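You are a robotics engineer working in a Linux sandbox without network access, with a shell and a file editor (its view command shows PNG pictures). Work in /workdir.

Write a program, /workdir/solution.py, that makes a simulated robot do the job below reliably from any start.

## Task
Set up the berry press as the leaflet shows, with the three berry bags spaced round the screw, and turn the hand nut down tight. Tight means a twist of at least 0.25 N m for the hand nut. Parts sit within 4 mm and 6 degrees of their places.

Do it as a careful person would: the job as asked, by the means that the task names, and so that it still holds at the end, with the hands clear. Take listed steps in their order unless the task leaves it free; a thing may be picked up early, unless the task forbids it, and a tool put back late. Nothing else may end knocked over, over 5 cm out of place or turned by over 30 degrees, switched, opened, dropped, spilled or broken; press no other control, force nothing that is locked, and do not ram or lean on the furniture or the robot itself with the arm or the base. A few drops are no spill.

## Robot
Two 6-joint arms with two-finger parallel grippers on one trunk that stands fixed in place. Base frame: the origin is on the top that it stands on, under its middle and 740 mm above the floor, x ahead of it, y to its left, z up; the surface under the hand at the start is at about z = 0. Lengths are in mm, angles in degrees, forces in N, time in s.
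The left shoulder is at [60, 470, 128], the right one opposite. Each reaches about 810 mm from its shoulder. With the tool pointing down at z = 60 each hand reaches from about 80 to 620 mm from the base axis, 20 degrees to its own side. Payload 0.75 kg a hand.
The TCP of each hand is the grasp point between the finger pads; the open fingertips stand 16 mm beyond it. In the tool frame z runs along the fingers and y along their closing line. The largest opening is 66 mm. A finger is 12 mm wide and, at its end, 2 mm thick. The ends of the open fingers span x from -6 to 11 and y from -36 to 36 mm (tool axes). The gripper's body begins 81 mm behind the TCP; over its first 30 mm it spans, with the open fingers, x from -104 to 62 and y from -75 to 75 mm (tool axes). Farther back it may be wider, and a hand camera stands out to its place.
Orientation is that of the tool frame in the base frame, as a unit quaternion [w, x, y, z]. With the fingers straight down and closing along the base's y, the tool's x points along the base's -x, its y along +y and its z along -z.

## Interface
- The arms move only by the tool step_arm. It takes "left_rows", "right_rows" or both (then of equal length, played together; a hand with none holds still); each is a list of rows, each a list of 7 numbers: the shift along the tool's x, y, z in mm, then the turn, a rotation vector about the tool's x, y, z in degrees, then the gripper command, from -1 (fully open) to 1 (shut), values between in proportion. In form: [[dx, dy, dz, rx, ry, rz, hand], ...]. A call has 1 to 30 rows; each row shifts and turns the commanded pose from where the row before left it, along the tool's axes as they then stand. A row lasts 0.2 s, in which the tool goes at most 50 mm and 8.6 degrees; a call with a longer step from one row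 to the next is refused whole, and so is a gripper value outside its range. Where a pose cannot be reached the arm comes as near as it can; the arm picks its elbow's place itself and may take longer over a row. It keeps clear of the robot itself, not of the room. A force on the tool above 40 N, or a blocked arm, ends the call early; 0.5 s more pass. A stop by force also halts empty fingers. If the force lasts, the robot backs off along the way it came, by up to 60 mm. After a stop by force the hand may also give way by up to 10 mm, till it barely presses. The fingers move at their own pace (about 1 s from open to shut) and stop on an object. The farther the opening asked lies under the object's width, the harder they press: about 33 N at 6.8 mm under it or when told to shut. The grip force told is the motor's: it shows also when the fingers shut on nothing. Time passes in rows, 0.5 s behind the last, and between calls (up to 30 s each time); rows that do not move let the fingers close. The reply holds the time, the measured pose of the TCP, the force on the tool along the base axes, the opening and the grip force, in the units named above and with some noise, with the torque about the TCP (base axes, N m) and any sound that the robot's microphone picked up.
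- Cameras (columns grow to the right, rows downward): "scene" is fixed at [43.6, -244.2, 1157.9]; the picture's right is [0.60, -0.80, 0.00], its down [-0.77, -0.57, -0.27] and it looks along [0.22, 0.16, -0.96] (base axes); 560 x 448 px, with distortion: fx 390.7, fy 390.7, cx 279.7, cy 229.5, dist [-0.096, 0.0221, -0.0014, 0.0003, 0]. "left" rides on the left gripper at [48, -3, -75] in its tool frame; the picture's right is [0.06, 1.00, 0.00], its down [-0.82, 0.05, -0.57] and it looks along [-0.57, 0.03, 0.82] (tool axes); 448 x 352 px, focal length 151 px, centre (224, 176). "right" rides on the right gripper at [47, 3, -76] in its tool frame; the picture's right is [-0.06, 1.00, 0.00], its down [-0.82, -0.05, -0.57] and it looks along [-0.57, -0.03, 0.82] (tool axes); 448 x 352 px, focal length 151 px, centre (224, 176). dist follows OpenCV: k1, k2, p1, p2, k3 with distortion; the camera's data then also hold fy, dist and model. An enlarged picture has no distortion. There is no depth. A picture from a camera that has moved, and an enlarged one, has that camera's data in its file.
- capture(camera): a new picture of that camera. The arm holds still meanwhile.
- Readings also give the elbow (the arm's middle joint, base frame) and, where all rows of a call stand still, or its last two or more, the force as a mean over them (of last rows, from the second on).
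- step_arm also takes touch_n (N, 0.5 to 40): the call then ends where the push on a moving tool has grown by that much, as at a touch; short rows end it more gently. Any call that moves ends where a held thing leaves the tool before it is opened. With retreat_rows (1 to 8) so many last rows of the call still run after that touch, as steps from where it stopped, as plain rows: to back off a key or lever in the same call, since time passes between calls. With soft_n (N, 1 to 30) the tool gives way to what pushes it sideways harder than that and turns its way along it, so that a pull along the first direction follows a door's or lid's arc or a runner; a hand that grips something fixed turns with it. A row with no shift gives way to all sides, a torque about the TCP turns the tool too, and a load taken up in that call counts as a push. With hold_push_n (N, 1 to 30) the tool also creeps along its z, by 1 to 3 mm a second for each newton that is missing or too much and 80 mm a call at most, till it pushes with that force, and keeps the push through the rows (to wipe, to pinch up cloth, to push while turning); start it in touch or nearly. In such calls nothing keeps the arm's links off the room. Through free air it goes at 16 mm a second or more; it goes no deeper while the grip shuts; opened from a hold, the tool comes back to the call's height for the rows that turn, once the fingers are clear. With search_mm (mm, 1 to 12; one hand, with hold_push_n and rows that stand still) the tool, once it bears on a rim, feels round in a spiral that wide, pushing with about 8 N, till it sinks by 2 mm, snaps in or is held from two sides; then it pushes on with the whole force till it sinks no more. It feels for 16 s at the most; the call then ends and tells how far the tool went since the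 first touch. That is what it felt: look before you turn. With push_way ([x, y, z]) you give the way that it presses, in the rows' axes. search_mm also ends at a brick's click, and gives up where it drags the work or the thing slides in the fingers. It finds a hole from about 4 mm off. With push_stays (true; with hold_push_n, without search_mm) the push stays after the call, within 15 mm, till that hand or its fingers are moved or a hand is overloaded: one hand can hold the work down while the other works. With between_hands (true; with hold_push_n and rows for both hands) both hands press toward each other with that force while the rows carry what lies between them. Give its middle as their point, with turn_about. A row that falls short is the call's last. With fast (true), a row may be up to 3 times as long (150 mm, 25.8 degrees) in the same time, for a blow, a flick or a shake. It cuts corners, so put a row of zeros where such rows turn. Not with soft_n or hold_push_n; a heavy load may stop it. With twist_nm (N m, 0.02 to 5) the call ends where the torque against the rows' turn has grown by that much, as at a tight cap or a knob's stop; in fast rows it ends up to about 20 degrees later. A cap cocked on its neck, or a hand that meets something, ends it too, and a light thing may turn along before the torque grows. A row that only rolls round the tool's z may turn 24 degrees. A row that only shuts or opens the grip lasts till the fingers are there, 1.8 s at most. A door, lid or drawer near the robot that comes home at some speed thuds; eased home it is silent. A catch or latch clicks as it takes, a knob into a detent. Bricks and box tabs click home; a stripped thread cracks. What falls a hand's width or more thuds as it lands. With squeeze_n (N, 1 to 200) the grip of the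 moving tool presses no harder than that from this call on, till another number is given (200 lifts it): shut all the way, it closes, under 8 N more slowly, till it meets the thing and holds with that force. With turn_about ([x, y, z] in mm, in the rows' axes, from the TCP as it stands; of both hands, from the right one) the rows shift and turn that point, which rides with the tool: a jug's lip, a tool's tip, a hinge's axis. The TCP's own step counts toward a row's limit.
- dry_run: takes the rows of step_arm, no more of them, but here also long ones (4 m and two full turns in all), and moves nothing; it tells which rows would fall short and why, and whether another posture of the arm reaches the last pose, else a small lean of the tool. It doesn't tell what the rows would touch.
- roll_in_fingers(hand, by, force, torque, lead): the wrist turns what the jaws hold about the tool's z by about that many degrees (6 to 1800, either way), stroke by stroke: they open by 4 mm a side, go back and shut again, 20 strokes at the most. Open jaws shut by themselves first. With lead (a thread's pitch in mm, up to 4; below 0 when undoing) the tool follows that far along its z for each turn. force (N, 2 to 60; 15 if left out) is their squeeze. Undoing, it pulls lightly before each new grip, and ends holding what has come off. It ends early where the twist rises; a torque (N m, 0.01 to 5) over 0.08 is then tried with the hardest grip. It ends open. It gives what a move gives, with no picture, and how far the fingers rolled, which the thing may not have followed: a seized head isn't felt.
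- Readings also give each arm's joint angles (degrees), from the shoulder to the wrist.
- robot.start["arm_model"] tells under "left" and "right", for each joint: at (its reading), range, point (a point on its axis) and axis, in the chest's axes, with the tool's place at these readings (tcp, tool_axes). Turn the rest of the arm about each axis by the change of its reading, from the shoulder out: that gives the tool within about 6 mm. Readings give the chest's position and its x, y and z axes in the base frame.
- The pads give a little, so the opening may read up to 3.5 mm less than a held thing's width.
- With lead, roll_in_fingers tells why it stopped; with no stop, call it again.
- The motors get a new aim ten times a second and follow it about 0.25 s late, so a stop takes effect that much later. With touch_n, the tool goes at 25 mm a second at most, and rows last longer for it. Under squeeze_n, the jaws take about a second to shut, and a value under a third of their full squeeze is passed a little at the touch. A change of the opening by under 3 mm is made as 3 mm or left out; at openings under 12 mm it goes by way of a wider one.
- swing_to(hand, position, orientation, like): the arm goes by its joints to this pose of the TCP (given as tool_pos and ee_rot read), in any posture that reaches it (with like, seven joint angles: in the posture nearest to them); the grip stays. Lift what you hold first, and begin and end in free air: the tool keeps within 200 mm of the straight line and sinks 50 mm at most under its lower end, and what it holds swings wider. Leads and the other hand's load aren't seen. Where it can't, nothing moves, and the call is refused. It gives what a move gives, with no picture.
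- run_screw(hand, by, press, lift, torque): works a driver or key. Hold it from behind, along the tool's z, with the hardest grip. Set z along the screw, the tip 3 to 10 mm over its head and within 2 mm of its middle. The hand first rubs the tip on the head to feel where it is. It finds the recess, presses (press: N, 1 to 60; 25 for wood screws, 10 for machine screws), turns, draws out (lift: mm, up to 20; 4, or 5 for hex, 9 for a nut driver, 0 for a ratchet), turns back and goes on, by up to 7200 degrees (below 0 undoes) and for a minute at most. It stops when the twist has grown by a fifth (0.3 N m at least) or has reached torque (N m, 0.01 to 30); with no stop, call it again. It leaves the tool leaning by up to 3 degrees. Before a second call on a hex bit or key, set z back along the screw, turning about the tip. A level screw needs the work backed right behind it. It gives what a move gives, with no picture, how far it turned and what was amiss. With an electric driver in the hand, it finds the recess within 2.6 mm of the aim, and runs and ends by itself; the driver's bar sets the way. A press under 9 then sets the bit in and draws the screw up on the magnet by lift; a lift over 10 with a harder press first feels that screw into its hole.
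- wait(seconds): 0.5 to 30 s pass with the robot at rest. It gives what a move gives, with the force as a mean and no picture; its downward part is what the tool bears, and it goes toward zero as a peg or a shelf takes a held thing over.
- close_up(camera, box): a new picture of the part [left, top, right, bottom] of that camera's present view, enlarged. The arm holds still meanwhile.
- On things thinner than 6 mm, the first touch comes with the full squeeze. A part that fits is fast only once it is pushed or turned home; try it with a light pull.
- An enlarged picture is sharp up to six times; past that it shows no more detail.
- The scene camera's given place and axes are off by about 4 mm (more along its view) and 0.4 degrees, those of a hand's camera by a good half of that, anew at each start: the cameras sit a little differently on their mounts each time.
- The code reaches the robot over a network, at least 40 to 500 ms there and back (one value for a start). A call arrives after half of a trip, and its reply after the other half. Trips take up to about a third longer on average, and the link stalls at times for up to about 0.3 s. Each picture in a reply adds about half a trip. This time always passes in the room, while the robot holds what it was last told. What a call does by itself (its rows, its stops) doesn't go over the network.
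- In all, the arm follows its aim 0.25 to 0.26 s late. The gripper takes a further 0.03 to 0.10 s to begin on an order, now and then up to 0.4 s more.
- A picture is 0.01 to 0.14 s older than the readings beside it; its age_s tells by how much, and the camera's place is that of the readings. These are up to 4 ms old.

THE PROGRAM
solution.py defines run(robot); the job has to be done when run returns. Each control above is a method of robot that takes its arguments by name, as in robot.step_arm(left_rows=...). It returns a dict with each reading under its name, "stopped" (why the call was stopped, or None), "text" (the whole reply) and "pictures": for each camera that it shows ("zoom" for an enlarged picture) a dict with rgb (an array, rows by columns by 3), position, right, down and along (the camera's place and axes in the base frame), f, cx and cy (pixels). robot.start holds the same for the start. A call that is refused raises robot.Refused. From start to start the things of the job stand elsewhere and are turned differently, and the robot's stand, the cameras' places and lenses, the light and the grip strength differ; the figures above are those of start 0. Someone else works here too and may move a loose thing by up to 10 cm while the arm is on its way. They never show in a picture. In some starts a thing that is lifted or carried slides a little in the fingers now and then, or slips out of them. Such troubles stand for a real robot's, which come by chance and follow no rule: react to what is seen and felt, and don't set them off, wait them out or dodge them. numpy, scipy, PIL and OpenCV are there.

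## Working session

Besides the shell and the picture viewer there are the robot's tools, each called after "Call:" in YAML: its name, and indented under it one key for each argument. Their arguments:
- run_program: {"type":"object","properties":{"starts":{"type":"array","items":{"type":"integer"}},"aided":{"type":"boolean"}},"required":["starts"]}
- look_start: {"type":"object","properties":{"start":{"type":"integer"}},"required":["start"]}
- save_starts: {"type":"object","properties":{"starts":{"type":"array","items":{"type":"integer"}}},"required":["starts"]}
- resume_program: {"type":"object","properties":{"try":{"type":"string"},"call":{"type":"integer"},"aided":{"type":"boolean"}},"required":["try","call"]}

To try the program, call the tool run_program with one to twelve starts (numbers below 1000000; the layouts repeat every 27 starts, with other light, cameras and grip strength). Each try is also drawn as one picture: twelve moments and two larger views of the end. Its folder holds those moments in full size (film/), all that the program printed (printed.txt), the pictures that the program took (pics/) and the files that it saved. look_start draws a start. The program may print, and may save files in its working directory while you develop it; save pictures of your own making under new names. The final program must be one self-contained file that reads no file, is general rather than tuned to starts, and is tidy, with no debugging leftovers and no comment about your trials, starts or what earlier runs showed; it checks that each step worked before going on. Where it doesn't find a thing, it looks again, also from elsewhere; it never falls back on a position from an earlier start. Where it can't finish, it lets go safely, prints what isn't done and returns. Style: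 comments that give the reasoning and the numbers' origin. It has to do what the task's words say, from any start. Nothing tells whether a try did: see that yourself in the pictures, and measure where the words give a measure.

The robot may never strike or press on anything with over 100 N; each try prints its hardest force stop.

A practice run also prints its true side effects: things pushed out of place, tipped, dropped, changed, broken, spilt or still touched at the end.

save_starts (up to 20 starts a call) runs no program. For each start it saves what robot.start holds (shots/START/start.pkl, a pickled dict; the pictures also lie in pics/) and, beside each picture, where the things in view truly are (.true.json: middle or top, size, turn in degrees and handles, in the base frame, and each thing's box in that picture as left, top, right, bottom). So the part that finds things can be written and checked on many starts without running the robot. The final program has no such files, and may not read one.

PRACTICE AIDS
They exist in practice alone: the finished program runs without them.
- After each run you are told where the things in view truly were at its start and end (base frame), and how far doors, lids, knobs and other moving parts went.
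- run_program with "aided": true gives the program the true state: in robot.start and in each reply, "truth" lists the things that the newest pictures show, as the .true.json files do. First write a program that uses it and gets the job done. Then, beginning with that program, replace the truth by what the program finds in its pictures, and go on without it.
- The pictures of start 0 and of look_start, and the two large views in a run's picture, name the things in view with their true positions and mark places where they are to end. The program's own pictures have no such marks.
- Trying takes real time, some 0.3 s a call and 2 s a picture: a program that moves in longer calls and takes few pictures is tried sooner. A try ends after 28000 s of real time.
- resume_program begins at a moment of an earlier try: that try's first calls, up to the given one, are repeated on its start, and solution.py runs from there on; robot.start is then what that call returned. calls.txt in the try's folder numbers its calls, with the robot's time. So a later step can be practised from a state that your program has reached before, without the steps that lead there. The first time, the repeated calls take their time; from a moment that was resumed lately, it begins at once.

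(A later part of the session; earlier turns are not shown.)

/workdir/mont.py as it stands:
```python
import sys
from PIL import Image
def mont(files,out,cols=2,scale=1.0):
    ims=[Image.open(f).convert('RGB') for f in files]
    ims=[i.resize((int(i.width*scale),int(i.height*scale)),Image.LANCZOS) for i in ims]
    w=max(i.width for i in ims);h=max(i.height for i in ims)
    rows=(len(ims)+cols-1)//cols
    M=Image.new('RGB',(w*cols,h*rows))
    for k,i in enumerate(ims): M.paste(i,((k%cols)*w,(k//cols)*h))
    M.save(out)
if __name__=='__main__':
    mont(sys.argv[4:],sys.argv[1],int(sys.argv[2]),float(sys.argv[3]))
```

View /workdir/m1.png

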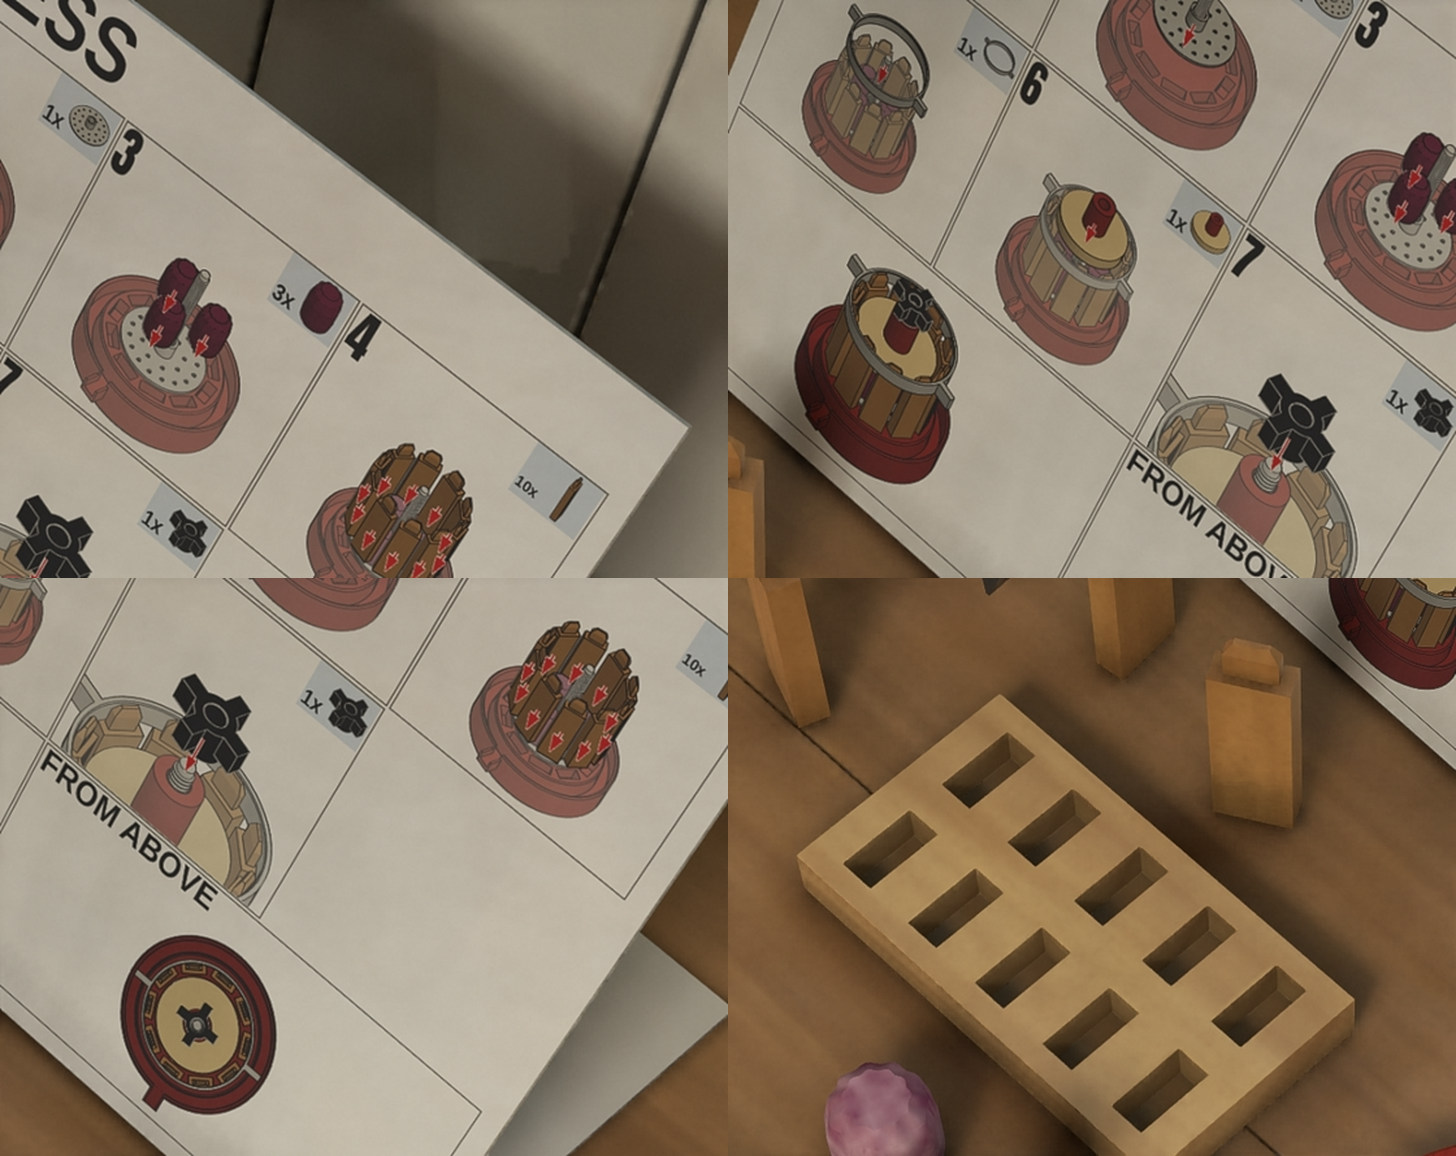

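View /workdir/m2.png

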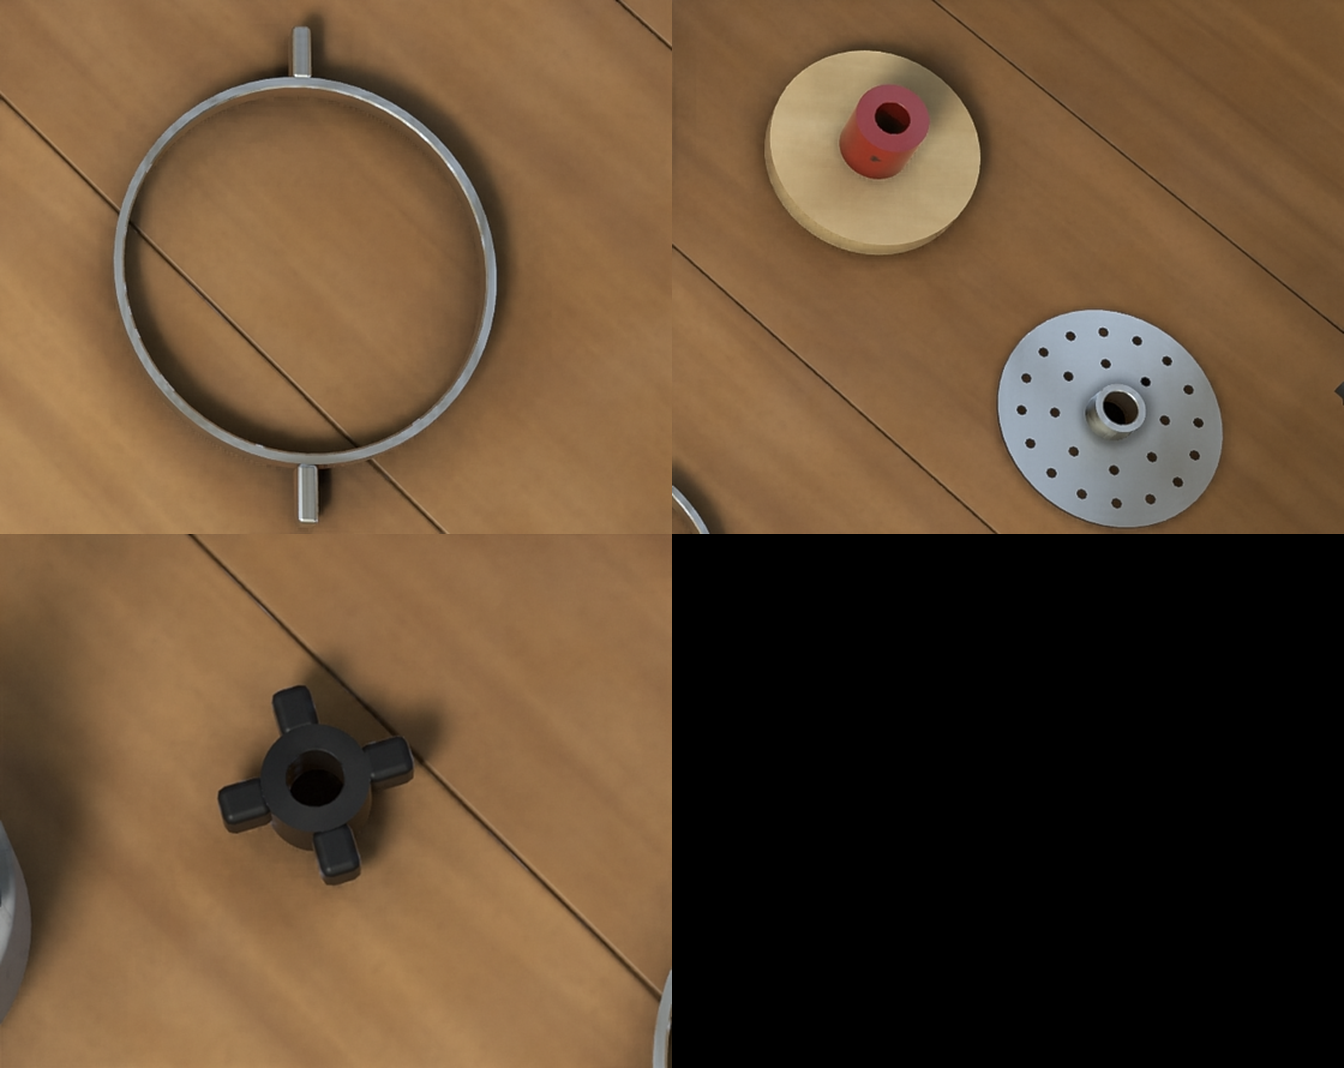

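Call:
save_starts:
  starts: [27,28,29,30,31,32,33,34,35,36,37,38,39,40,41,42,43,44,45,46]

```text
shots/27: start.pkl, pics/000_scene.true.json, pics/000_right.true.json, pics/000_left.true.json
shots/28: start.pkl, pics/000_scene.true.json, pics/000_right.true.json, pics/000_left.true.json
shots/29: start.pkl, pics/000_scene.true.json, pics/000_right.true.json, pics/000_left.true.json
shots/30: start.pkl, pics/000_scene.true.json, pics/000_right.true.json, pics/000_left.true.json
shots/31: start.pkl, pics/000_scene.true.json, pics/000_right.true.json, pics/000_left.true.json
shots/32: start.pkl, pics/000_scene.true.json, pics/000_right.true.json, pics/000_left.true.json
shots/33: start.pkl, pics/000_scene.true.json, pics/000_right.true.json, pics/000_left.true.json
shots/34: start.pkl, pics/000_scene.true.json, pics/000_right.true.json, pics/000_left.true.json
shots/35: start.pkl, pics/000_scene.true.json, pics/000_right.true.json, pics/000_left.true.json
shots/36: start.pkl, pics/000_scene.true.json, pics/000_right.true.json, pics/000_left.true.json
shots/37: start.pkl, pics/000_scene.true.json, pics/000_right.true.json, pics/000_left.true.json
shots/38: start.pkl, pics/000_scene.true.json, pics/000_right.true.json, pics/000_left.true.json
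shots/39: start.pkl, pics/000_scene.true.json, pics/000_right.true.json, pics/000_left.true.json
shots/40: start.pkl, pics/000_scene.true.json, pics/000_right.true.json, pics/000_left.true.json
shots/41: start.pkl, pics/000_scene.true.json, pics/000_right.true.json, pics/000_left.true.json
shots/42: start.pkl, pics/000_scene.true.json, pics/000_right.true.json, pics/000_left.true.json
shots/43: start.pkl, pics/000_scene.true.json, pics/000_right.true.json, pics/000_left.true.json
shots/44: start.pkl, pics/000_scene.true.json, pics/000_right.true.json, pics/000_left.true.json
shots/45: start.pkl, pics/000_scene.true.json, pics/000_right.true.json, pics/000_left.true.json
shots/46: start.pkl, pics/000_scene.true.json, pics/000_right.true.json, pics/000_left.true.json
```

```bash
cd /workdir; cat > showstarts.py <<'EOF'
import pickle,sys,json,numpy as np
from PIL import Image, ImageDraw
ids=[int(a) for a in sys.argv[2:]]
M=Image.new('RGB',(560*3,448*((len(ids)+2)//3)))
for k,i in enumerate(ids):
    d=pickle.load(open(f'shots/{i}/start.pkl','rb'))
    im=Image.fromarray(d['pictures']['scene']['rgb'])
    ImageDraw.Draw(im).text((5,5),str(i),fill=(255,255,0))
    M.paste(im,((k%3)*560,(k//3)*448))
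M.save(sys.argv[1])
EOF
python3 showstarts.py m1.png 2 3 4 5 6 7 8 9 10; python3 showstarts.py m2.png 11 12 13 14 15 16 17 18 19
python3 - <<'EOF'
import pickle,json,numpy as np
for i in range(20):
    d=pickle.load(open(f'/workdir/shots/{i}/start.pkl','rb'))
    p=d['pictures']['scene']
    print(i,p['position'],p['along'],p['f'],p['rgb'].shape,p.get('model'),d['pictures']['left']['f'],d['pictures']['left'].get('dist'),d['left_tool_pos'],d['right_tool_pos'],d['arm_model']['left']['point'][0], d['chest position'])
EOF
```

```text
0 [  43.6 -244.2 1157.9] [ 0.2183  0.1619 -0.9624] 390.7 (448, 560, 3) radial 151.0 None [324.6, 141.9, 226.5] [331.5, -124.7, 225.8] [60.0, 470.0, -48.0] [0.1, 0.0, 128.0]
1 [ -52.4 -297.  1150.4] [ 0.2923  0.295  -0.9097] 477.5 (448, 560, 3) radial 151.0 None [345.9, 282.7, 291.1] [396.5, -469.8, 286.2] [60.0, 470.0, -48.0] [-0.1, -0.0, 128.0]
2 [  34.2   20.6 1105.3] [ 0.2357  0.0062 -0.9718] 398.9 (448, 560, 3) radial 151.0 None [302.8, 289.5, 292.3] [395.9, -469.9, 205.3] [60.0, 470.0, -48.0] [-0.2, 0.1, 128.2]
3 [ 108.   338.5 1125.3] [ 0.153  -0.1237 -0.9804] 477.9 (448, 560, 3) radial 151.0 None [320.2, 365.9, 254.4] [395.7, -469.7, 204.5] [60.0, 470.0, -48.0] [0.0, -0.0, 128.0]
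4 [  69.3  169.5 1102.3] [ 0.189  -0.0406 -0.9811] 448.1 (448, 560, 3) radial 151.0 None [282.2, 214.6, 305.3] [343.7, -85.6, 225.5] [60.0, 470.0, -48.0] [0.1, -0.1, 128.1]
5 [  37.7 -321.5 1139.2] [ 0.225   0.279  -0.9336] 440.8 (448, 560, 3) radial 151.0 None [311.1, 280.7, 327.9] [289.2, -20.2, 224.5] [60.0, 470.0, -48.0] [-0.1, -0.0, 127.8]
6 [ -89.6 -227.5 1092.5] [ 0.3033  0.2509 -0.9192] 459.7 (448, 560, 3) radial 151.0 None [328.8, 258.9, 227.4] [342.0, -93.8, 245.2] [60.0, 470.0, -48.0] [-0.0, -0.0, 127.9]
7 [ 1.0000e-01 -1.7090e+02  1.1122e+03] [ 0.2292  0.1378 -0.9636] 427.6 (448, 560, 3) radial 151.0 None [325.1, 263.7, 279.5] [348.5, -64.9, 224.5] [60.0, 470.0, -48.0] [-0.1, 0.0, 127.9]
8 [  -2.6 -336.8 1122.4] [ 0.1715  0.3416 -0.9241] 468.2 (448, 560, 3) radial 151.0 None [328.0, 317.3, 258.2] [396.2, -470.6, 253.3] [60.0, 470.0, -48.0] [-0.0, 0.0, 128.1]
9 [  59.8    8.2 1176.4] [ 0.2447  0.0789 -0.9664] 424.3 (448, 560, 3) radial 151.0 None [267.7, 321.8, 336.2] [289.8, -10.9, 224.3] [60.0, 470.0, -48.0] [0.2, 0.1, 128.0]
10 [  55.9 -367.3 1078.8] [ 0.1929  0.3413 -0.9199] 452.6 (448, 560, 3) radial 151.0 None [339.6, 100.4, 226.0] [307.0, -177.1, 273.7] [60.0, 470.0, -48.0] [-0.1, 0.0, 128.0]
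11 [  66.9 -195.6 1119.6] [ 0.2139  0.1963 -0.9569] 374.9 (448, 560, 3) radial 151.0 None [292.1, 200.2, 287.0] [341.4, -93.7, 225.5] [60.0, 470.0, -48.0] [0.2, -0.2, 127.9]
12 [  23.   148.9 1152.1] [ 0.1949 -0.0532 -0.9794] 426.4 (448, 560, 3) radial 151.0 None [348.3, 441.3, 335.4] [395.4, -469.7, 204.9] [60.0, 470.0, -48.0] [-0.0, 0.0, 128.1]
13 [-147.9 -119.1 1433. ] [ 0.3244  0.1146 -0.9389] 514.7 (448, 560, 3) radial 151.0 None [313.6, 372.6, 317.6] [396.0, -469.7, 205.1] [60.0, 470.0, -48.0] [-0.1, -0.1, 128.0]
14 [  91.   223.1 1105. ] [ 0.1893 -0.2364 -0.953 ] 429.6 (448, 560, 3) radial 151.0 None [342.1, 93.1, 259.8] [279.3, -218.6, 302.7] [60.0, 470.0, -48.0] [0.1, -0.1, 128.0]
15 [  -9.5   49.2 1109.4] [ 0.1622  0.0297 -0.9863] 343.2 (448, 560, 3) radial 151.0 None [325.2, 414.8, 329.8] [395.7, -469.7, 204.7] [60.0, 470.0, -48.0] [0.3, 0.2, 128.0]
16 [ -42.1  120.  1110.1] [ 0.3203  0.0024 -0.9473] 481.6 (448, 560, 3) radial 151.0 None [284.5, 307.6, 350.7] [287.5, -40.7, 251.4] [60.0, 470.0, -48.0] [0.1, 0.2, 128.1]
17 [ -21.9 -284.4 1171.5] [ 0.2119  0.2213 -0.9519] 414.3 (448, 560, 3) radial 151.0 None [314.8, 162.9, 247.0] [342.5, -90.7, 226.1] [60.0, 470.0, -48.0] [0.1, 0.0, 128.0]
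18 [  88.5  -20.9 1149.2] [ 0.0971  0.0269 -0.9949] 390.0 (448, 560, 3) radial 151.0 None [361.9, 423.0, 295.0] [396.0, -469.8, 204.5] [60.0, 470.0, -48.0] [0.0, 0.1, 127.9]
19 [  80.3  117.  1143.9] [ 0.1572  0.003  -0.9876] 391.8 (448, 560, 3) radial 151.0 None [320.7, 150.5, 226.6] [341.6, -94.2, 225.6] [60.0, 470.0, -48.0] [0.1, 0.1, 127.9]
```

View /workdir/m1.png

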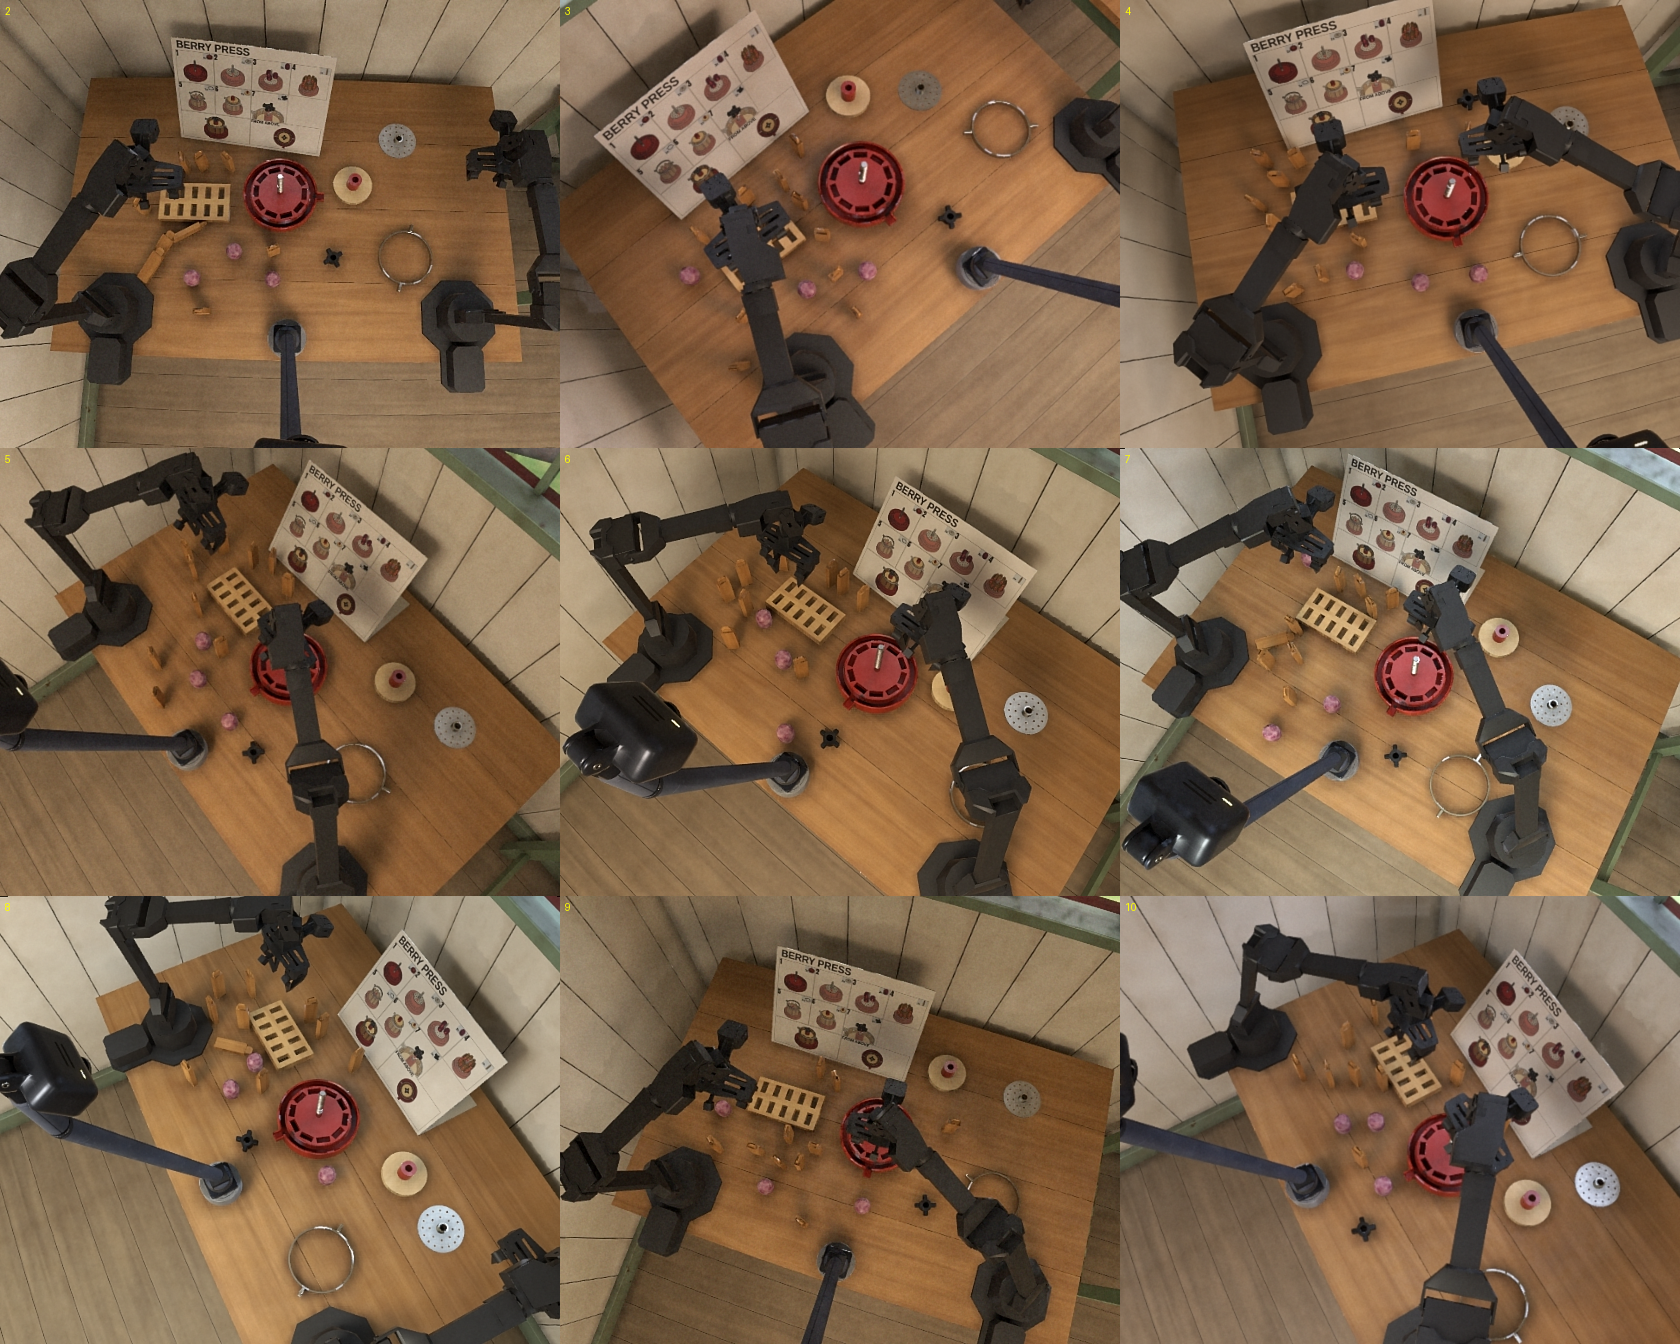

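```bash
cd /workdir; python3 - <<'EOF'
import pickle,json,numpy as np,glob
for i in list(range(20))+list(range(27,47)):
    T={}
    for c in ['scene','left','right']:
        for t in json.load(open(f'shots/{i}/pics/000_{c}.true.json'))['things']:
            T[(t['name'],tuple(t['centre']))]=t
    T=list(T.values())
    if i>=30: 
        print(i,[ (t['name'],t['centre'],t['yaw'],t['tilt']) for t in T if t['tilt']>3 or t['name']=='press pan']); continue
    print('---',i)
    for n in sorted(set(t['name'] for t in T)):
        L=[t for t in T if t['name']==n]
        print('  ',n,len(L),' '.join('(%d,%d,%d%s)'%(t['centre'][0],t['centre'][1],t['yaw'],'' if t['tilt']==0 else ' TILT %s %s z%s'%(t['tilt'],t['size'],t['centre'][2])) for t in L), L[0]['size'])
EOF
```

```text
--- 0
   berry bag 2 (474,40,-90) (470,147,-45) [43.0, 42.0, 50.0]
   drain plate 1 (570,-397,-9) [114.0, 111.0, 20.0]
   hoop 1 (258,-500,-147) [196.0, 152.0, 16.0]
   press pan 1 (287,-86,-99) [208.0, 228.0, 170.0]
   ram 1 (407,-296,-94) [112.0, 109.0, 56.0]
   stave 10 (147,97,-104) (227,231,-57) (282,250,133) (485,225,1) (107,233,-170) (231,82,-79) (297,379,-156) (252,128,26) (68,298,167) (204,128,111) [14.0, 33.0, 108.0]
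--- 1
   berry bag 3 (462,475,123) (258,254,-110) (73,215,-111) [43.0, 42.0, 50.0]
   drain plate 1 (453,-380,-4) [114.0, 111.0, 20.0]
   hoop 1 (187,-246,-137) [196.0, 152.0, 16.0]
   press pan 1 (339,1,-90) [208.0, 228.0, 170.0]
   stave 10 (376,441,160) (168,190,-101) (489,361,-84) (166,142,-2) (140,84,-53) (239,472,-155) (136,257,125) (469,270,30) (249,182,44) (69,161,-74) [14.0, 33.0, 108.0]
--- 2
   berry bag 3 (155,42,-38) (153,261,106) (229,149,20) [43.0, 42.0, 50.0]
   drain plate 1 (584,-324,3) [114.0, 111.0, 20.0]
   hoop 1 (224,-327,166) [196.0, 152.0, 16.0]
   press pan 1 (394,17,-3) [208.0, 228.0, 170.0]
   stave 10 (186,374,-35 TILT 72 [14.0, 33.0, 108.0] z23.0) (477,301,-76) (285,279,29 TILT 90 [14.0, 33.0, 108.0] z17.0) (424,421,-164) (481,253,-140) (482,177,-43) (235,349,143 TILT 67 [14.0, 33.0, 108.0] z27.0) (344,409,-115) (64,223,-176) (230,42,-157) [14.0, 33.0, 108.0]
--- 3
   berry bag 3 (164,207,-75) (419,538,-178) (220,344,-1) [43.0, 42.0, 50.0]
   drain plate 1 (437,-203,80) [114.0, 111.0, 20.0]
   hoop 1 (224,-290,-123) [196.0, 152.0, 16.0]
   press pan 1 (325,84,-92) [208.0, 228.0, 170.0]
   stave 10 (201,271,-176) (480,318,8) (108,290,93) (456,230,-89) (474,458,-88) (179,567,145) (502,147,-87) (293,237,134) (389,227,-70) (260,489,10) [14.0, 33.0, 108.0]
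--- 4
   berry bag 3 (138,102,-70) (128,-39,113) (200,249,-14) [43.0, 42.0, 50.0]
   drain plate 1 (455,-373,-102) [114.0, 111.0, 20.0]
   hoop 1 (157,-234,-87) [196.0, 152.0, 16.0]
   press pan 1 (317,-5,-89) [208.0, 228.0, 170.0]
   stave 10 (206,325,103) (458,387,169) (519,420,155) (409,451,137) (470,-88,-113) (348,417,79) (501,334,-163) (484,43,177) (181,397,23) (266,225,-44) [14.0, 33.0, 108.0]
--- 5
   berry bag 3 (130,-7,-153) (132,141,-90) (208,225,83) [43.0, 42.0, 50.0]
   drain plate 1 (591,-391,164) [114.0, 111.0, 20.0]
   hoop 1 (300,-311,-68) [196.0, 152.0, 16.0]
   press pan 1 (335,16,-91) [208.0, 228.0, 170.0]
   stave 10 (255,318,160) (438,448,77) (482,351,-70) (497,207,-160) (316,427,-20) (335,483,0) (514,299,127) (72,253,159) (19,153,-39) (232,167,-97) [14.0, 33.0, 108.0]
--- 6
   berry bag 3 (216,210,86) (274,334,9) (72,72,156) [43.0, 42.0, 50.0]
   drain plate 1 (505,-362,75) [114.0, 111.0, 20.0]
   hoop 1 (255,-385,-113) [196.0, 152.0, 16.0]
   press pan 1 (330,0,-90) [208.0, 228.0, 170.0]
   ram 1 (435,-178,-93) [112.0, 109.0, 56.0]
   stave 9 (221,150,-123) (440,418,-153) (269,391,108) (167,348,-135) (336,466,-116) (490,273,-99) (482,157,-93) (489,232,-97) (265,465,76) [14.0, 33.0, 108.0]
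--- 7
   berry bag 3 (-31,188,82) (113,96,98) (440,394,-130) [43.0, 42.0, 50.0]
   drain plate 1 (417,-406,127) [114.0, 111.0, 20.0]
   hoop 1 (106,-292,-6) [196.0, 152.0, 16.0]
   press pan 1 (281,-48,-90) [208.0, 228.0, 170.0]
   stave 10 (238,298,176) (441,15,-3) (122,305,100) (430,208,-24) (419,267,101) (73,195,-56) (184,336,-114 TILT 90 [14.0, 33.0, 108.0] z7.0) (390,145,-25) (444,112,-127) (175,248,148) [14.0, 33.0, 108.0]
--- 8
   berry bag 3 (240,-98,1) (218,267,7) (128,222,76) [43.0, 42.0, 50.0]
   drain plate 1 (427,-336,-165) [114.0, 111.0, 20.0]
   hoop 1 (133,-267,30) [196.0, 152.0, 16.0]
   press pan 1 (283,46,-91) [208.0, 228.0, 170.0]
   stave 10 (190,347,-42 TILT 90 [14.0, 33.0, 108.0] z7.0) (427,274,-71) (313,492,178) (456,139,-78) (179,458,-176) (246,397,-127) (208,194,113) (46,301,15) (422,331,-103) (230,532,106) [14.0, 33.0, 108.0]
--- 9
   berry bag 3 (127,243,98) (159,-23,-21) (299,438,125) [43.0, 42.0, 50.0]
   drain plate 1 (602,-384,157) [114.0, 111.0, 20.0]
   hoop 1 (284,-362,63) [196.0, 152.0, 16.0]
   press pan 1 (350,-5,-87) [208.0, 228.0, 170.0]
   stave 10 (467,152,-52) (495,206,92) (265,145,0) (213,298,-2) (217,173,-90) (68,117,158) (280,227,-82) (191,411,140) (199,225,-24) (439,-192,-173) [14.0, 33.0, 108.0]
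--- 10
   berry bag 3 (159,-90,133) (224,65,-63) (148,103,-53) [43.0, 42.0, 50.0]
   drain plate 1 (626,-347,45) [114.0, 111.0, 20.0]
   hoop 1 (243,-449,-86) [196.0, 152.0, 16.0]
   press pan 1 (330,-100,-90) [208.0, 228.0, 170.0]
   stave 10 (238,204,13) (292,156,3) (485,-104,-123) (471,72,11) (275,319,-77) (471,231,109) (377,358,-17) (178,237,-16) (142,-7,-163) (117,293,-179) [14.0, 33.0, 108.0]
--- 11
   berry bag 3 (257,146,-2) (131,72,97) (265,346,-92) [43.0, 42.0, 50.0]
   drain plate 1 (487,-462,-43) [114.0, 111.0, 20.0]
   hoop 1 (140,-282,-175) [196.0, 152.0, 16.0]
   press pan 1 (330,0,-90) [208.0, 228.0, 170.0]
   stave 10 (154,167,-80) (116,308,-179 TILT 90 [14.0, 33.0, 108.0] z7.0) (484,286,67) (491,99,132) (206,148,-14) (248,420,-102) (484,244,-108) (490,351,126) (170,241,82) (497,10,-115) [14.0, 33.0, 108.0]
--- 12
   berry bag 3 (473,402,-11) (265,574,58) (182,325,-131) [43.0, 42.0, 50.0]
   drain plate 1 (626,-150,-173) [114.0, 111.0, 20.0]
   hoop 1 (152,-269,31) [196.0, 152.0, 16.0]
   press pan 1 (330,100,-90) [208.0, 228.0, 170.0]
   stave 10 (473,237,10) (331,571,161) (210,249,0) (231,469,155) (140,256,123) (271,358,166) (139,134,119) (353,235,-64) (209,534,-10 TILT 90 [14.0, 33.0, 108.0] z17.0) (478,186,47) [14.0, 33.0, 108.0]
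--- 13
   berry bag 3 (148,151,-121) (94,226,89) (236,416,16) [43.0, 42.0, 50.0]
   drain plate 1 (488,-215,-8) [114.0, 111.0, 20.0]
   hoop 1 (191,-238,39) [196.0, 152.0, 16.0]
   press pan 1 (330,100,-90) [208.0, 228.0, 170.0]
   stave 10 (419,545,-111) (482,417,-14) (475,498,138) (285,263,-16) (379,234,83) (247,500,-177) (304,480,97) (492,174,-165) (247,318,84) (41,313,127 TILT 90 [14.0, 33.0, 108.0] z7.0) [14.0, 33.0, 108.0]
--- 14
   berry bag 3 (233,74,79) (478,317,-9) (71,84,-124) [43.0, 42.0, 50.0]
   drain plate 1 (620,-439,36) [114.0, 111.0, 20.0]
   hoop 1 (304,-525,166) [196.0, 152.0, 16.0]
   press pan 1 (325,-124,-94) [208.0, 228.0, 170.0]
   stave 10 (109,226,119) (133,171,-6) (245,164,-80) (268,18,-93) (142,-80,-88) (493,160,60) (111,288,-80) (500,-11,-31) (325,349,-160) (464,233,37) [14.0, 33.0, 108.0]
--- 15
   berry bag 3 (212,373,-173) (16,243,-37) (89,329,-178) [43.0, 42.0, 50.0]
   drain plate 1 (500,-354,89) [114.0, 111.0, 20.0]
   hoop 1 (110,-284,6) [196.0, 152.0, 16.0]
   press pan 1 (263,46,-90) [208.0, 228.0, 170.0]
   stave 10 (412,442,74) (319,472,-115) (443,-36,-153) (416,373,-130) (227,313,155) (406,301,57) (199,205,-134) (112,195,101) (113,102,-118) (52,75,-120) [14.0, 33.0, 108.0]
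--- 16
   berry bag 3 (129,34,-125) (216,226,-108) (259,300,156) [43.0, 42.0, 50.0]
   drain plate 1 (615,-316,-29) [114.0, 111.0, 20.0]
   hoop 1 (215,-339,-75) [196.0, 152.0, 16.0]
   press pan 1 (330,0,-90) [208.0, 228.0, 170.0]
   stave 10 (196,164,107) (228,399,32) (198,314,-137) (488,230,-100) (275,168,138) (486,115,-83) (289,404,-116) (365,487,-88) (484,4,58) (510,331,142) [14.0, 33.0, 108.0]
--- 17
   berry bag 3 (221,75,16) (119,78,137) (142,317,-9) [43.0, 42.0, 50.0]
   drain plate 1 (508,-535,174) [114.0, 111.0, 20.0]
   hoop 1 (272,-494,-86) [196.0, 152.0, 16.0]
   press pan 1 (328,-106,-89) [208.0, 228.0, 170.0]
   stave 10 (494,-66,81) (310,328,79) (377,337,179) (206,192,142) (193,-270,43) (214,141,73) (506,210,-90) (294,253,143) (80,-34,-89) (273,153,14) [14.0, 33.0, 108.0]
--- 18
   berry bag 3 (99,120,171) (140,19,-56) (101,286,-9) [43.0, 42.0, 50.0]
   drain plate 1 (571,-264,-86) [114.0, 111.0, 20.0]
   hoop 1 (96,-279,155) [196.0, 152.0, 16.0]
   press pan 1 (374,15,-88) [208.0, 228.0, 170.0]
   stave 10 (280,303,-89) (484,227,-7) (466,431,96) (413,420,-133) (162,290,-131) (493,335,-86) (247,394,127) (275,239,-10) (224,308,-53) (222,197,-115) [14.0, 33.0, 108.0]
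--- 19
   berry bag 3 (162,48,-100) (226,276,-167) (111,289,31) [43.0, 42.0, 50.0]
   drain plate 1 (533,-429,-16) [114.0, 111.0, 20.0]
   hoop 1 (279,-325,-95) [196.0, 152.0, 16.0]
   press pan 1 (330,-50,-90) [208.0, 228.0, 170.0]
   stave 10 (282,142,-93) (483,345,-145) (474,188,-6) (234,108,161) (548,329,-22) (506,-7,-118) (495,273,78) (478,126,100) (157,165,118) (273,185,-152) [14.0, 33.0, 108.0]
--- 27
   berry bag 3 (474,40,-90) (470,147,-45) (478,327,120) [43.0, 42.0, 50.0]
   drain plate 1 (570,-397,-9) [114.0, 111.0, 20.0]
   hoop 1 (258,-500,-147) [196.0, 152.0, 16.0]
   press pan 1 (287,-86,-99) [208.0, 228.0, 170.0]
   stave 10 (147,97,-104) (227,231,-57) (282,250,133) (485,225,1) (107,233,-170) (231,82,-79) (297,379,-156) (252,128,26) (68,298,167) (204,128,111) [14.0, 33.0, 108.0]
--- 28
   berry bag 3 (462,475,123) (258,254,-110) (73,215,-111) [43.0, 42.0, 50.0]
   drain plate 1 (453,-380,-4) [114.0, 111.0, 20.0]
   hoop 1 (187,-246,-137) [196.0, 152.0, 16.0]
   press pan 1 (339,1,-90) [208.0, 228.0, 170.0]
   stave 10 (376,441,160) (168,190,-101) (489,361,-84) (166,142,-2) (140,84,-53) (239,472,-155) (136,257,125) (469,270,30) (249,182,44) (69,161,-74) [14.0, 33.0, 108.0]
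--- 29
   berry bag 3 (155,42,-38) (153,261,106) (229,149,20) [43.0, 42.0, 50.0]
   drain plate 1 (583,-325,3) [114.0, 111.0, 20.0]
   hoop 1 (224,-327,166) [196.0, 152.0, 16.0]
   press pan 1 (394,17,-3) [208.0, 228.0, 170.0]
   stave 10 (187,374,-35 TILT 72 [14.0, 33.0, 108.0] z23.0) (477,301,-76) (285,279,29 TILT 90 [14.0, 33.0, 108.0] z17.0) (424,421,-164) (481,253,-140) (482,177,-43) (235,349,143 TILT 67 [14.0, 33.0, 108.0] z27.0) (345,409,-115) (64,223,-176) (230,42,-157) [14.0, 33.0, 108.0]
30 [('press pan', [325.0, 84.0, 85.0], -92.0, 0)]
31 [('press pan', [317.0, -5.0, 85.0], -89.0, 0)]
32 [('press pan', [335.0, 16.0, 85.0], -91.0, 0)]
33 [('press pan', [330.0, 0.0, 85.0], -90.0, 0)]
34 [('press pan', [281.0, -48.0, 85.0], -90.0, 0), ('stave', [184.0, 336.0, 7.0], -114.0, 90)]
35 [('press pan', [283.0, 46.0, 85.0], -91.0, 0), ('stave', [190.0, 347.0, 7.0], -42.0, 90)]
36 [('press pan', [350.0, -5.0, 85.0], -87.0, 0)]
37 [('press pan', [330.0, -100.0, 85.0], -90.0, 0)]
38 [('press pan', [330.0, 0.0, 85.0], -90.0, 0), ('stave', [116.0, 308.0, 7.0], -179.0, 90)]
39 [('press pan', [330.0, 100.0, 85.0], -90.0, 0), ('stave', [209.0, 534.0, 17.0], -10.0, 90)]
40 [('press pan', [330.0, 100.0, 85.0], -90.0, 0), ('stave', [41.0, 313.0, 7.0], 127.0, 90)]
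41 [('press pan', [325.0, -124.0, 85.0], -94.0, 0)]
42 [('press pan', [263.0, 46.0, 85.0], -90.0, 0)]
43 [('press pan', [330.0, 0.0, 85.0], -90.0, 0)]
44 [('press pan', [328.0, -106.0, 85.0], -89.0, 0)]
45 [('press pan', [374.0, 15.0, 85.0], -88.0, 0)]
46 [('press pan', [330.0, -50.0, 85.0], -90.0, 0)]
```

View /workdir/m2.png

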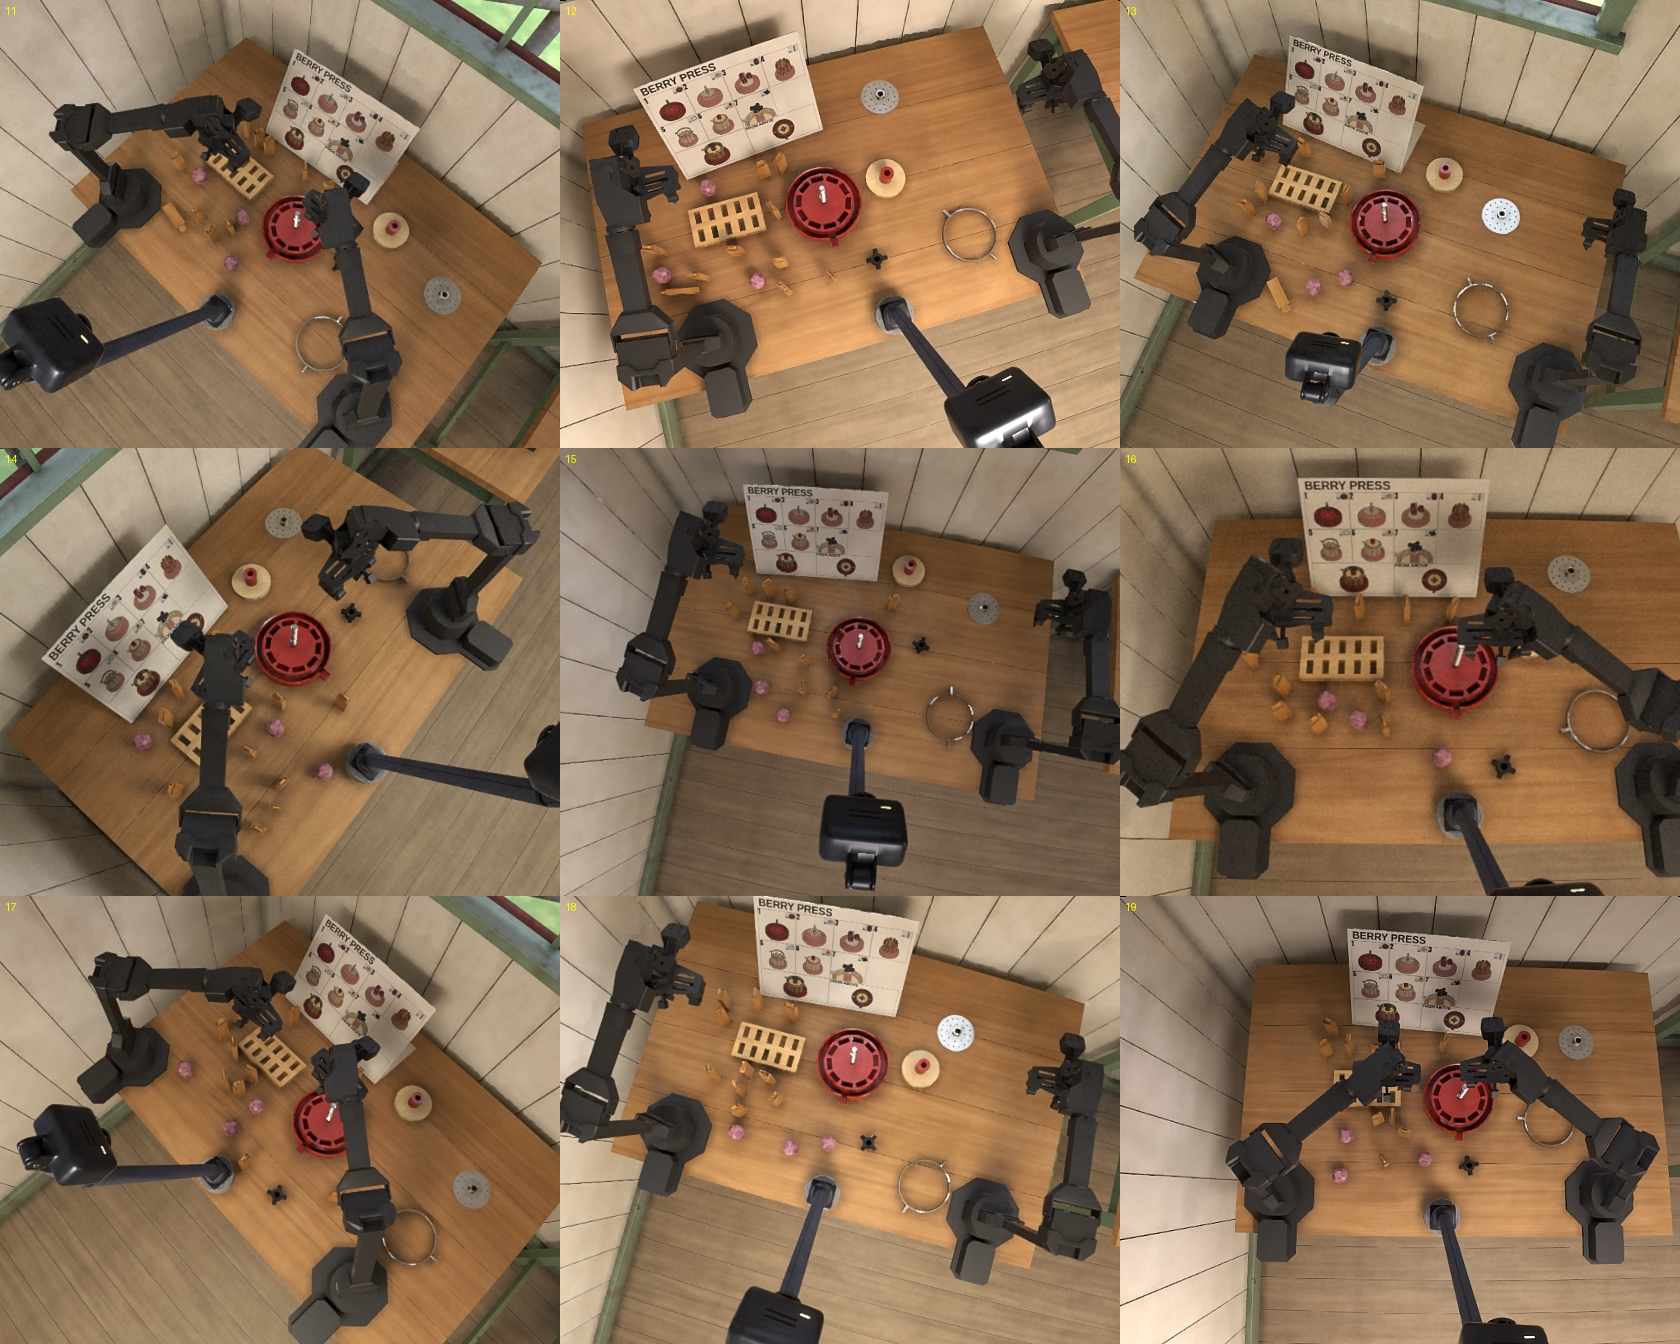

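```bash
cd /workdir; cat > solution.py <<'EOF'
import numpy as np, time, pickle, os
from scipy.spatial.transform import Rotation as Rot
def pose(r,h):
    q=r[h+'_ee_rot']; return np.array(r[h+'_tool_pos']),Rot.from_quat([q[1],q[2],q[3],q[0]]).as_matrix()
def run(robot):
    print(os.getcwd(), os.listdir('.'), os.path.exists('/workdir/mont.py'), os.cpu_count())
    r=robot.start
    def show(tag,r,t0):
        print(tag,'real %.2f'%(time.time()-t0),'t',r['time_s'],r['left_tool_pos'],r['left_ee_rot'],r['left_joint angles'],r['left_wrist_force'],r['stopped'],list(r['pictures']))
    for tag,rows in [('zero',[[0,0,0,0,0,0,-1]]),('zero',[[0,0,0,0,0,0,-1]]*3),('x+1',[[1,0,0,0,0,0,-1]]),('x+1',[[1,0,0,0,0,0,-1]]),('x+1',[[1,0,0,0,0,0,-1]]),('x+1',[[1,0,0,0,0,0,-1]]),('x+1',[[1,0,0,0,0,0,-1]]),('x+1',[[1,0,0,0,0,0,-1]]),
        ('x+10',[[10,0,0,0,0,0,-1]]),('x+1',[[1,0,0,0,0,0,-1]]),('x+1',[[1,0,0,0,0,0,-1]]),('x-1',[[-1,0,0,0,0,0,-1]]),('x-2',[[-2,0,0,0,0,0,-1]]),('x-2',[[-2,0,0,0,0,0,-1]]),('x-2',[[-2,0,0,0,0,0,-1]]),('x-2',[[-2,0,0,0,0,0,-1]]),('x-9',[[-9,0,0,0,0,0,-1]]),
        ('y-200',[[0,-40,0,0,0,0,-1]]*5),('zero',[[0,0,0,0,0,0,-1]]*3),('z+50',[[0,0,25,0,0,0,-1]]*2),('z-50',[[0,0,-25,0,0,0,-1]]*2),('y+200',[[0,40,0,0,0,0,-1]]*5),('zero',[[0,0,0,0,0,0,-1]]*3),
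        ('rz 48',[[0,0,0,0,0,24,-1]]*2),('rz -48',[[0,0,0,0,0,-24,-1]]*2),('shut',[[0,0,0,0,0,0,1]]),('half',[[0,0,0,0,0,0,0]]),('open',[[0,0,0,0,0,0,-1]])]:
        t0=time.time(); r=robot.step_arm(left_rows=rows); show(tag,r,t0)
    print(r['text']); print(r.keys())
    t0=time.time(); r=robot.dry_run(left_rows=[[0,-600,0,0,0,0,-1]]); print(r, time.time()-t0)
    t0=time.time(); r=robot.capture(camera='left'); print(r.keys(), r['text'],time.time()-t0)
    t0=time.time(); r=robot.close_up(camera='left',box=[150,50,300,170]); print(r.keys(), r['text'],time.time()-t0, {a:(b if a!='rgb' else b.shape) for a,b in r['pictures']['zoom'].items()})
    t0=time.time(); r=robot.close_up(camera='left',box=[0,0,448,352]); print(r.keys(), r['text'],time.time()-t0, {a:(b if a!='rgb' else b.shape) for a,b in r['pictures']['zoom'].items()})
    t0=time.time(); r=robot.close_up(camera='left',box=[100,0,200,300]); print(r.keys(), r['text'],time.time()-t0, {a:(b if a!='rgb' else b.shape) for a,b in r['pictures']['zoom'].items()})
    t0=time.time(); r=robot.wait(seconds=0.5); print(r.keys(), r['text'],time.time()-t0)
    t0=time.time(); r=robot.swing_to(hand='left',position=[300,200,280],orientation=[0,0,1,0]); show('swing',r,t0); print(r['text'])
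    r=robot.step_arm(left_rows=[[0,0,0,0,0,0,-1]]*3); show('zero',r,t0)
    t0=time.time(); a=np.random.rand(1000,1000); b=a@a; print('mm',time.time()-t0)
    import cv2, scipy; print(cv2.__version__,scipy.__version__,np.__version__)
EOF
```

```text
(no output)
```

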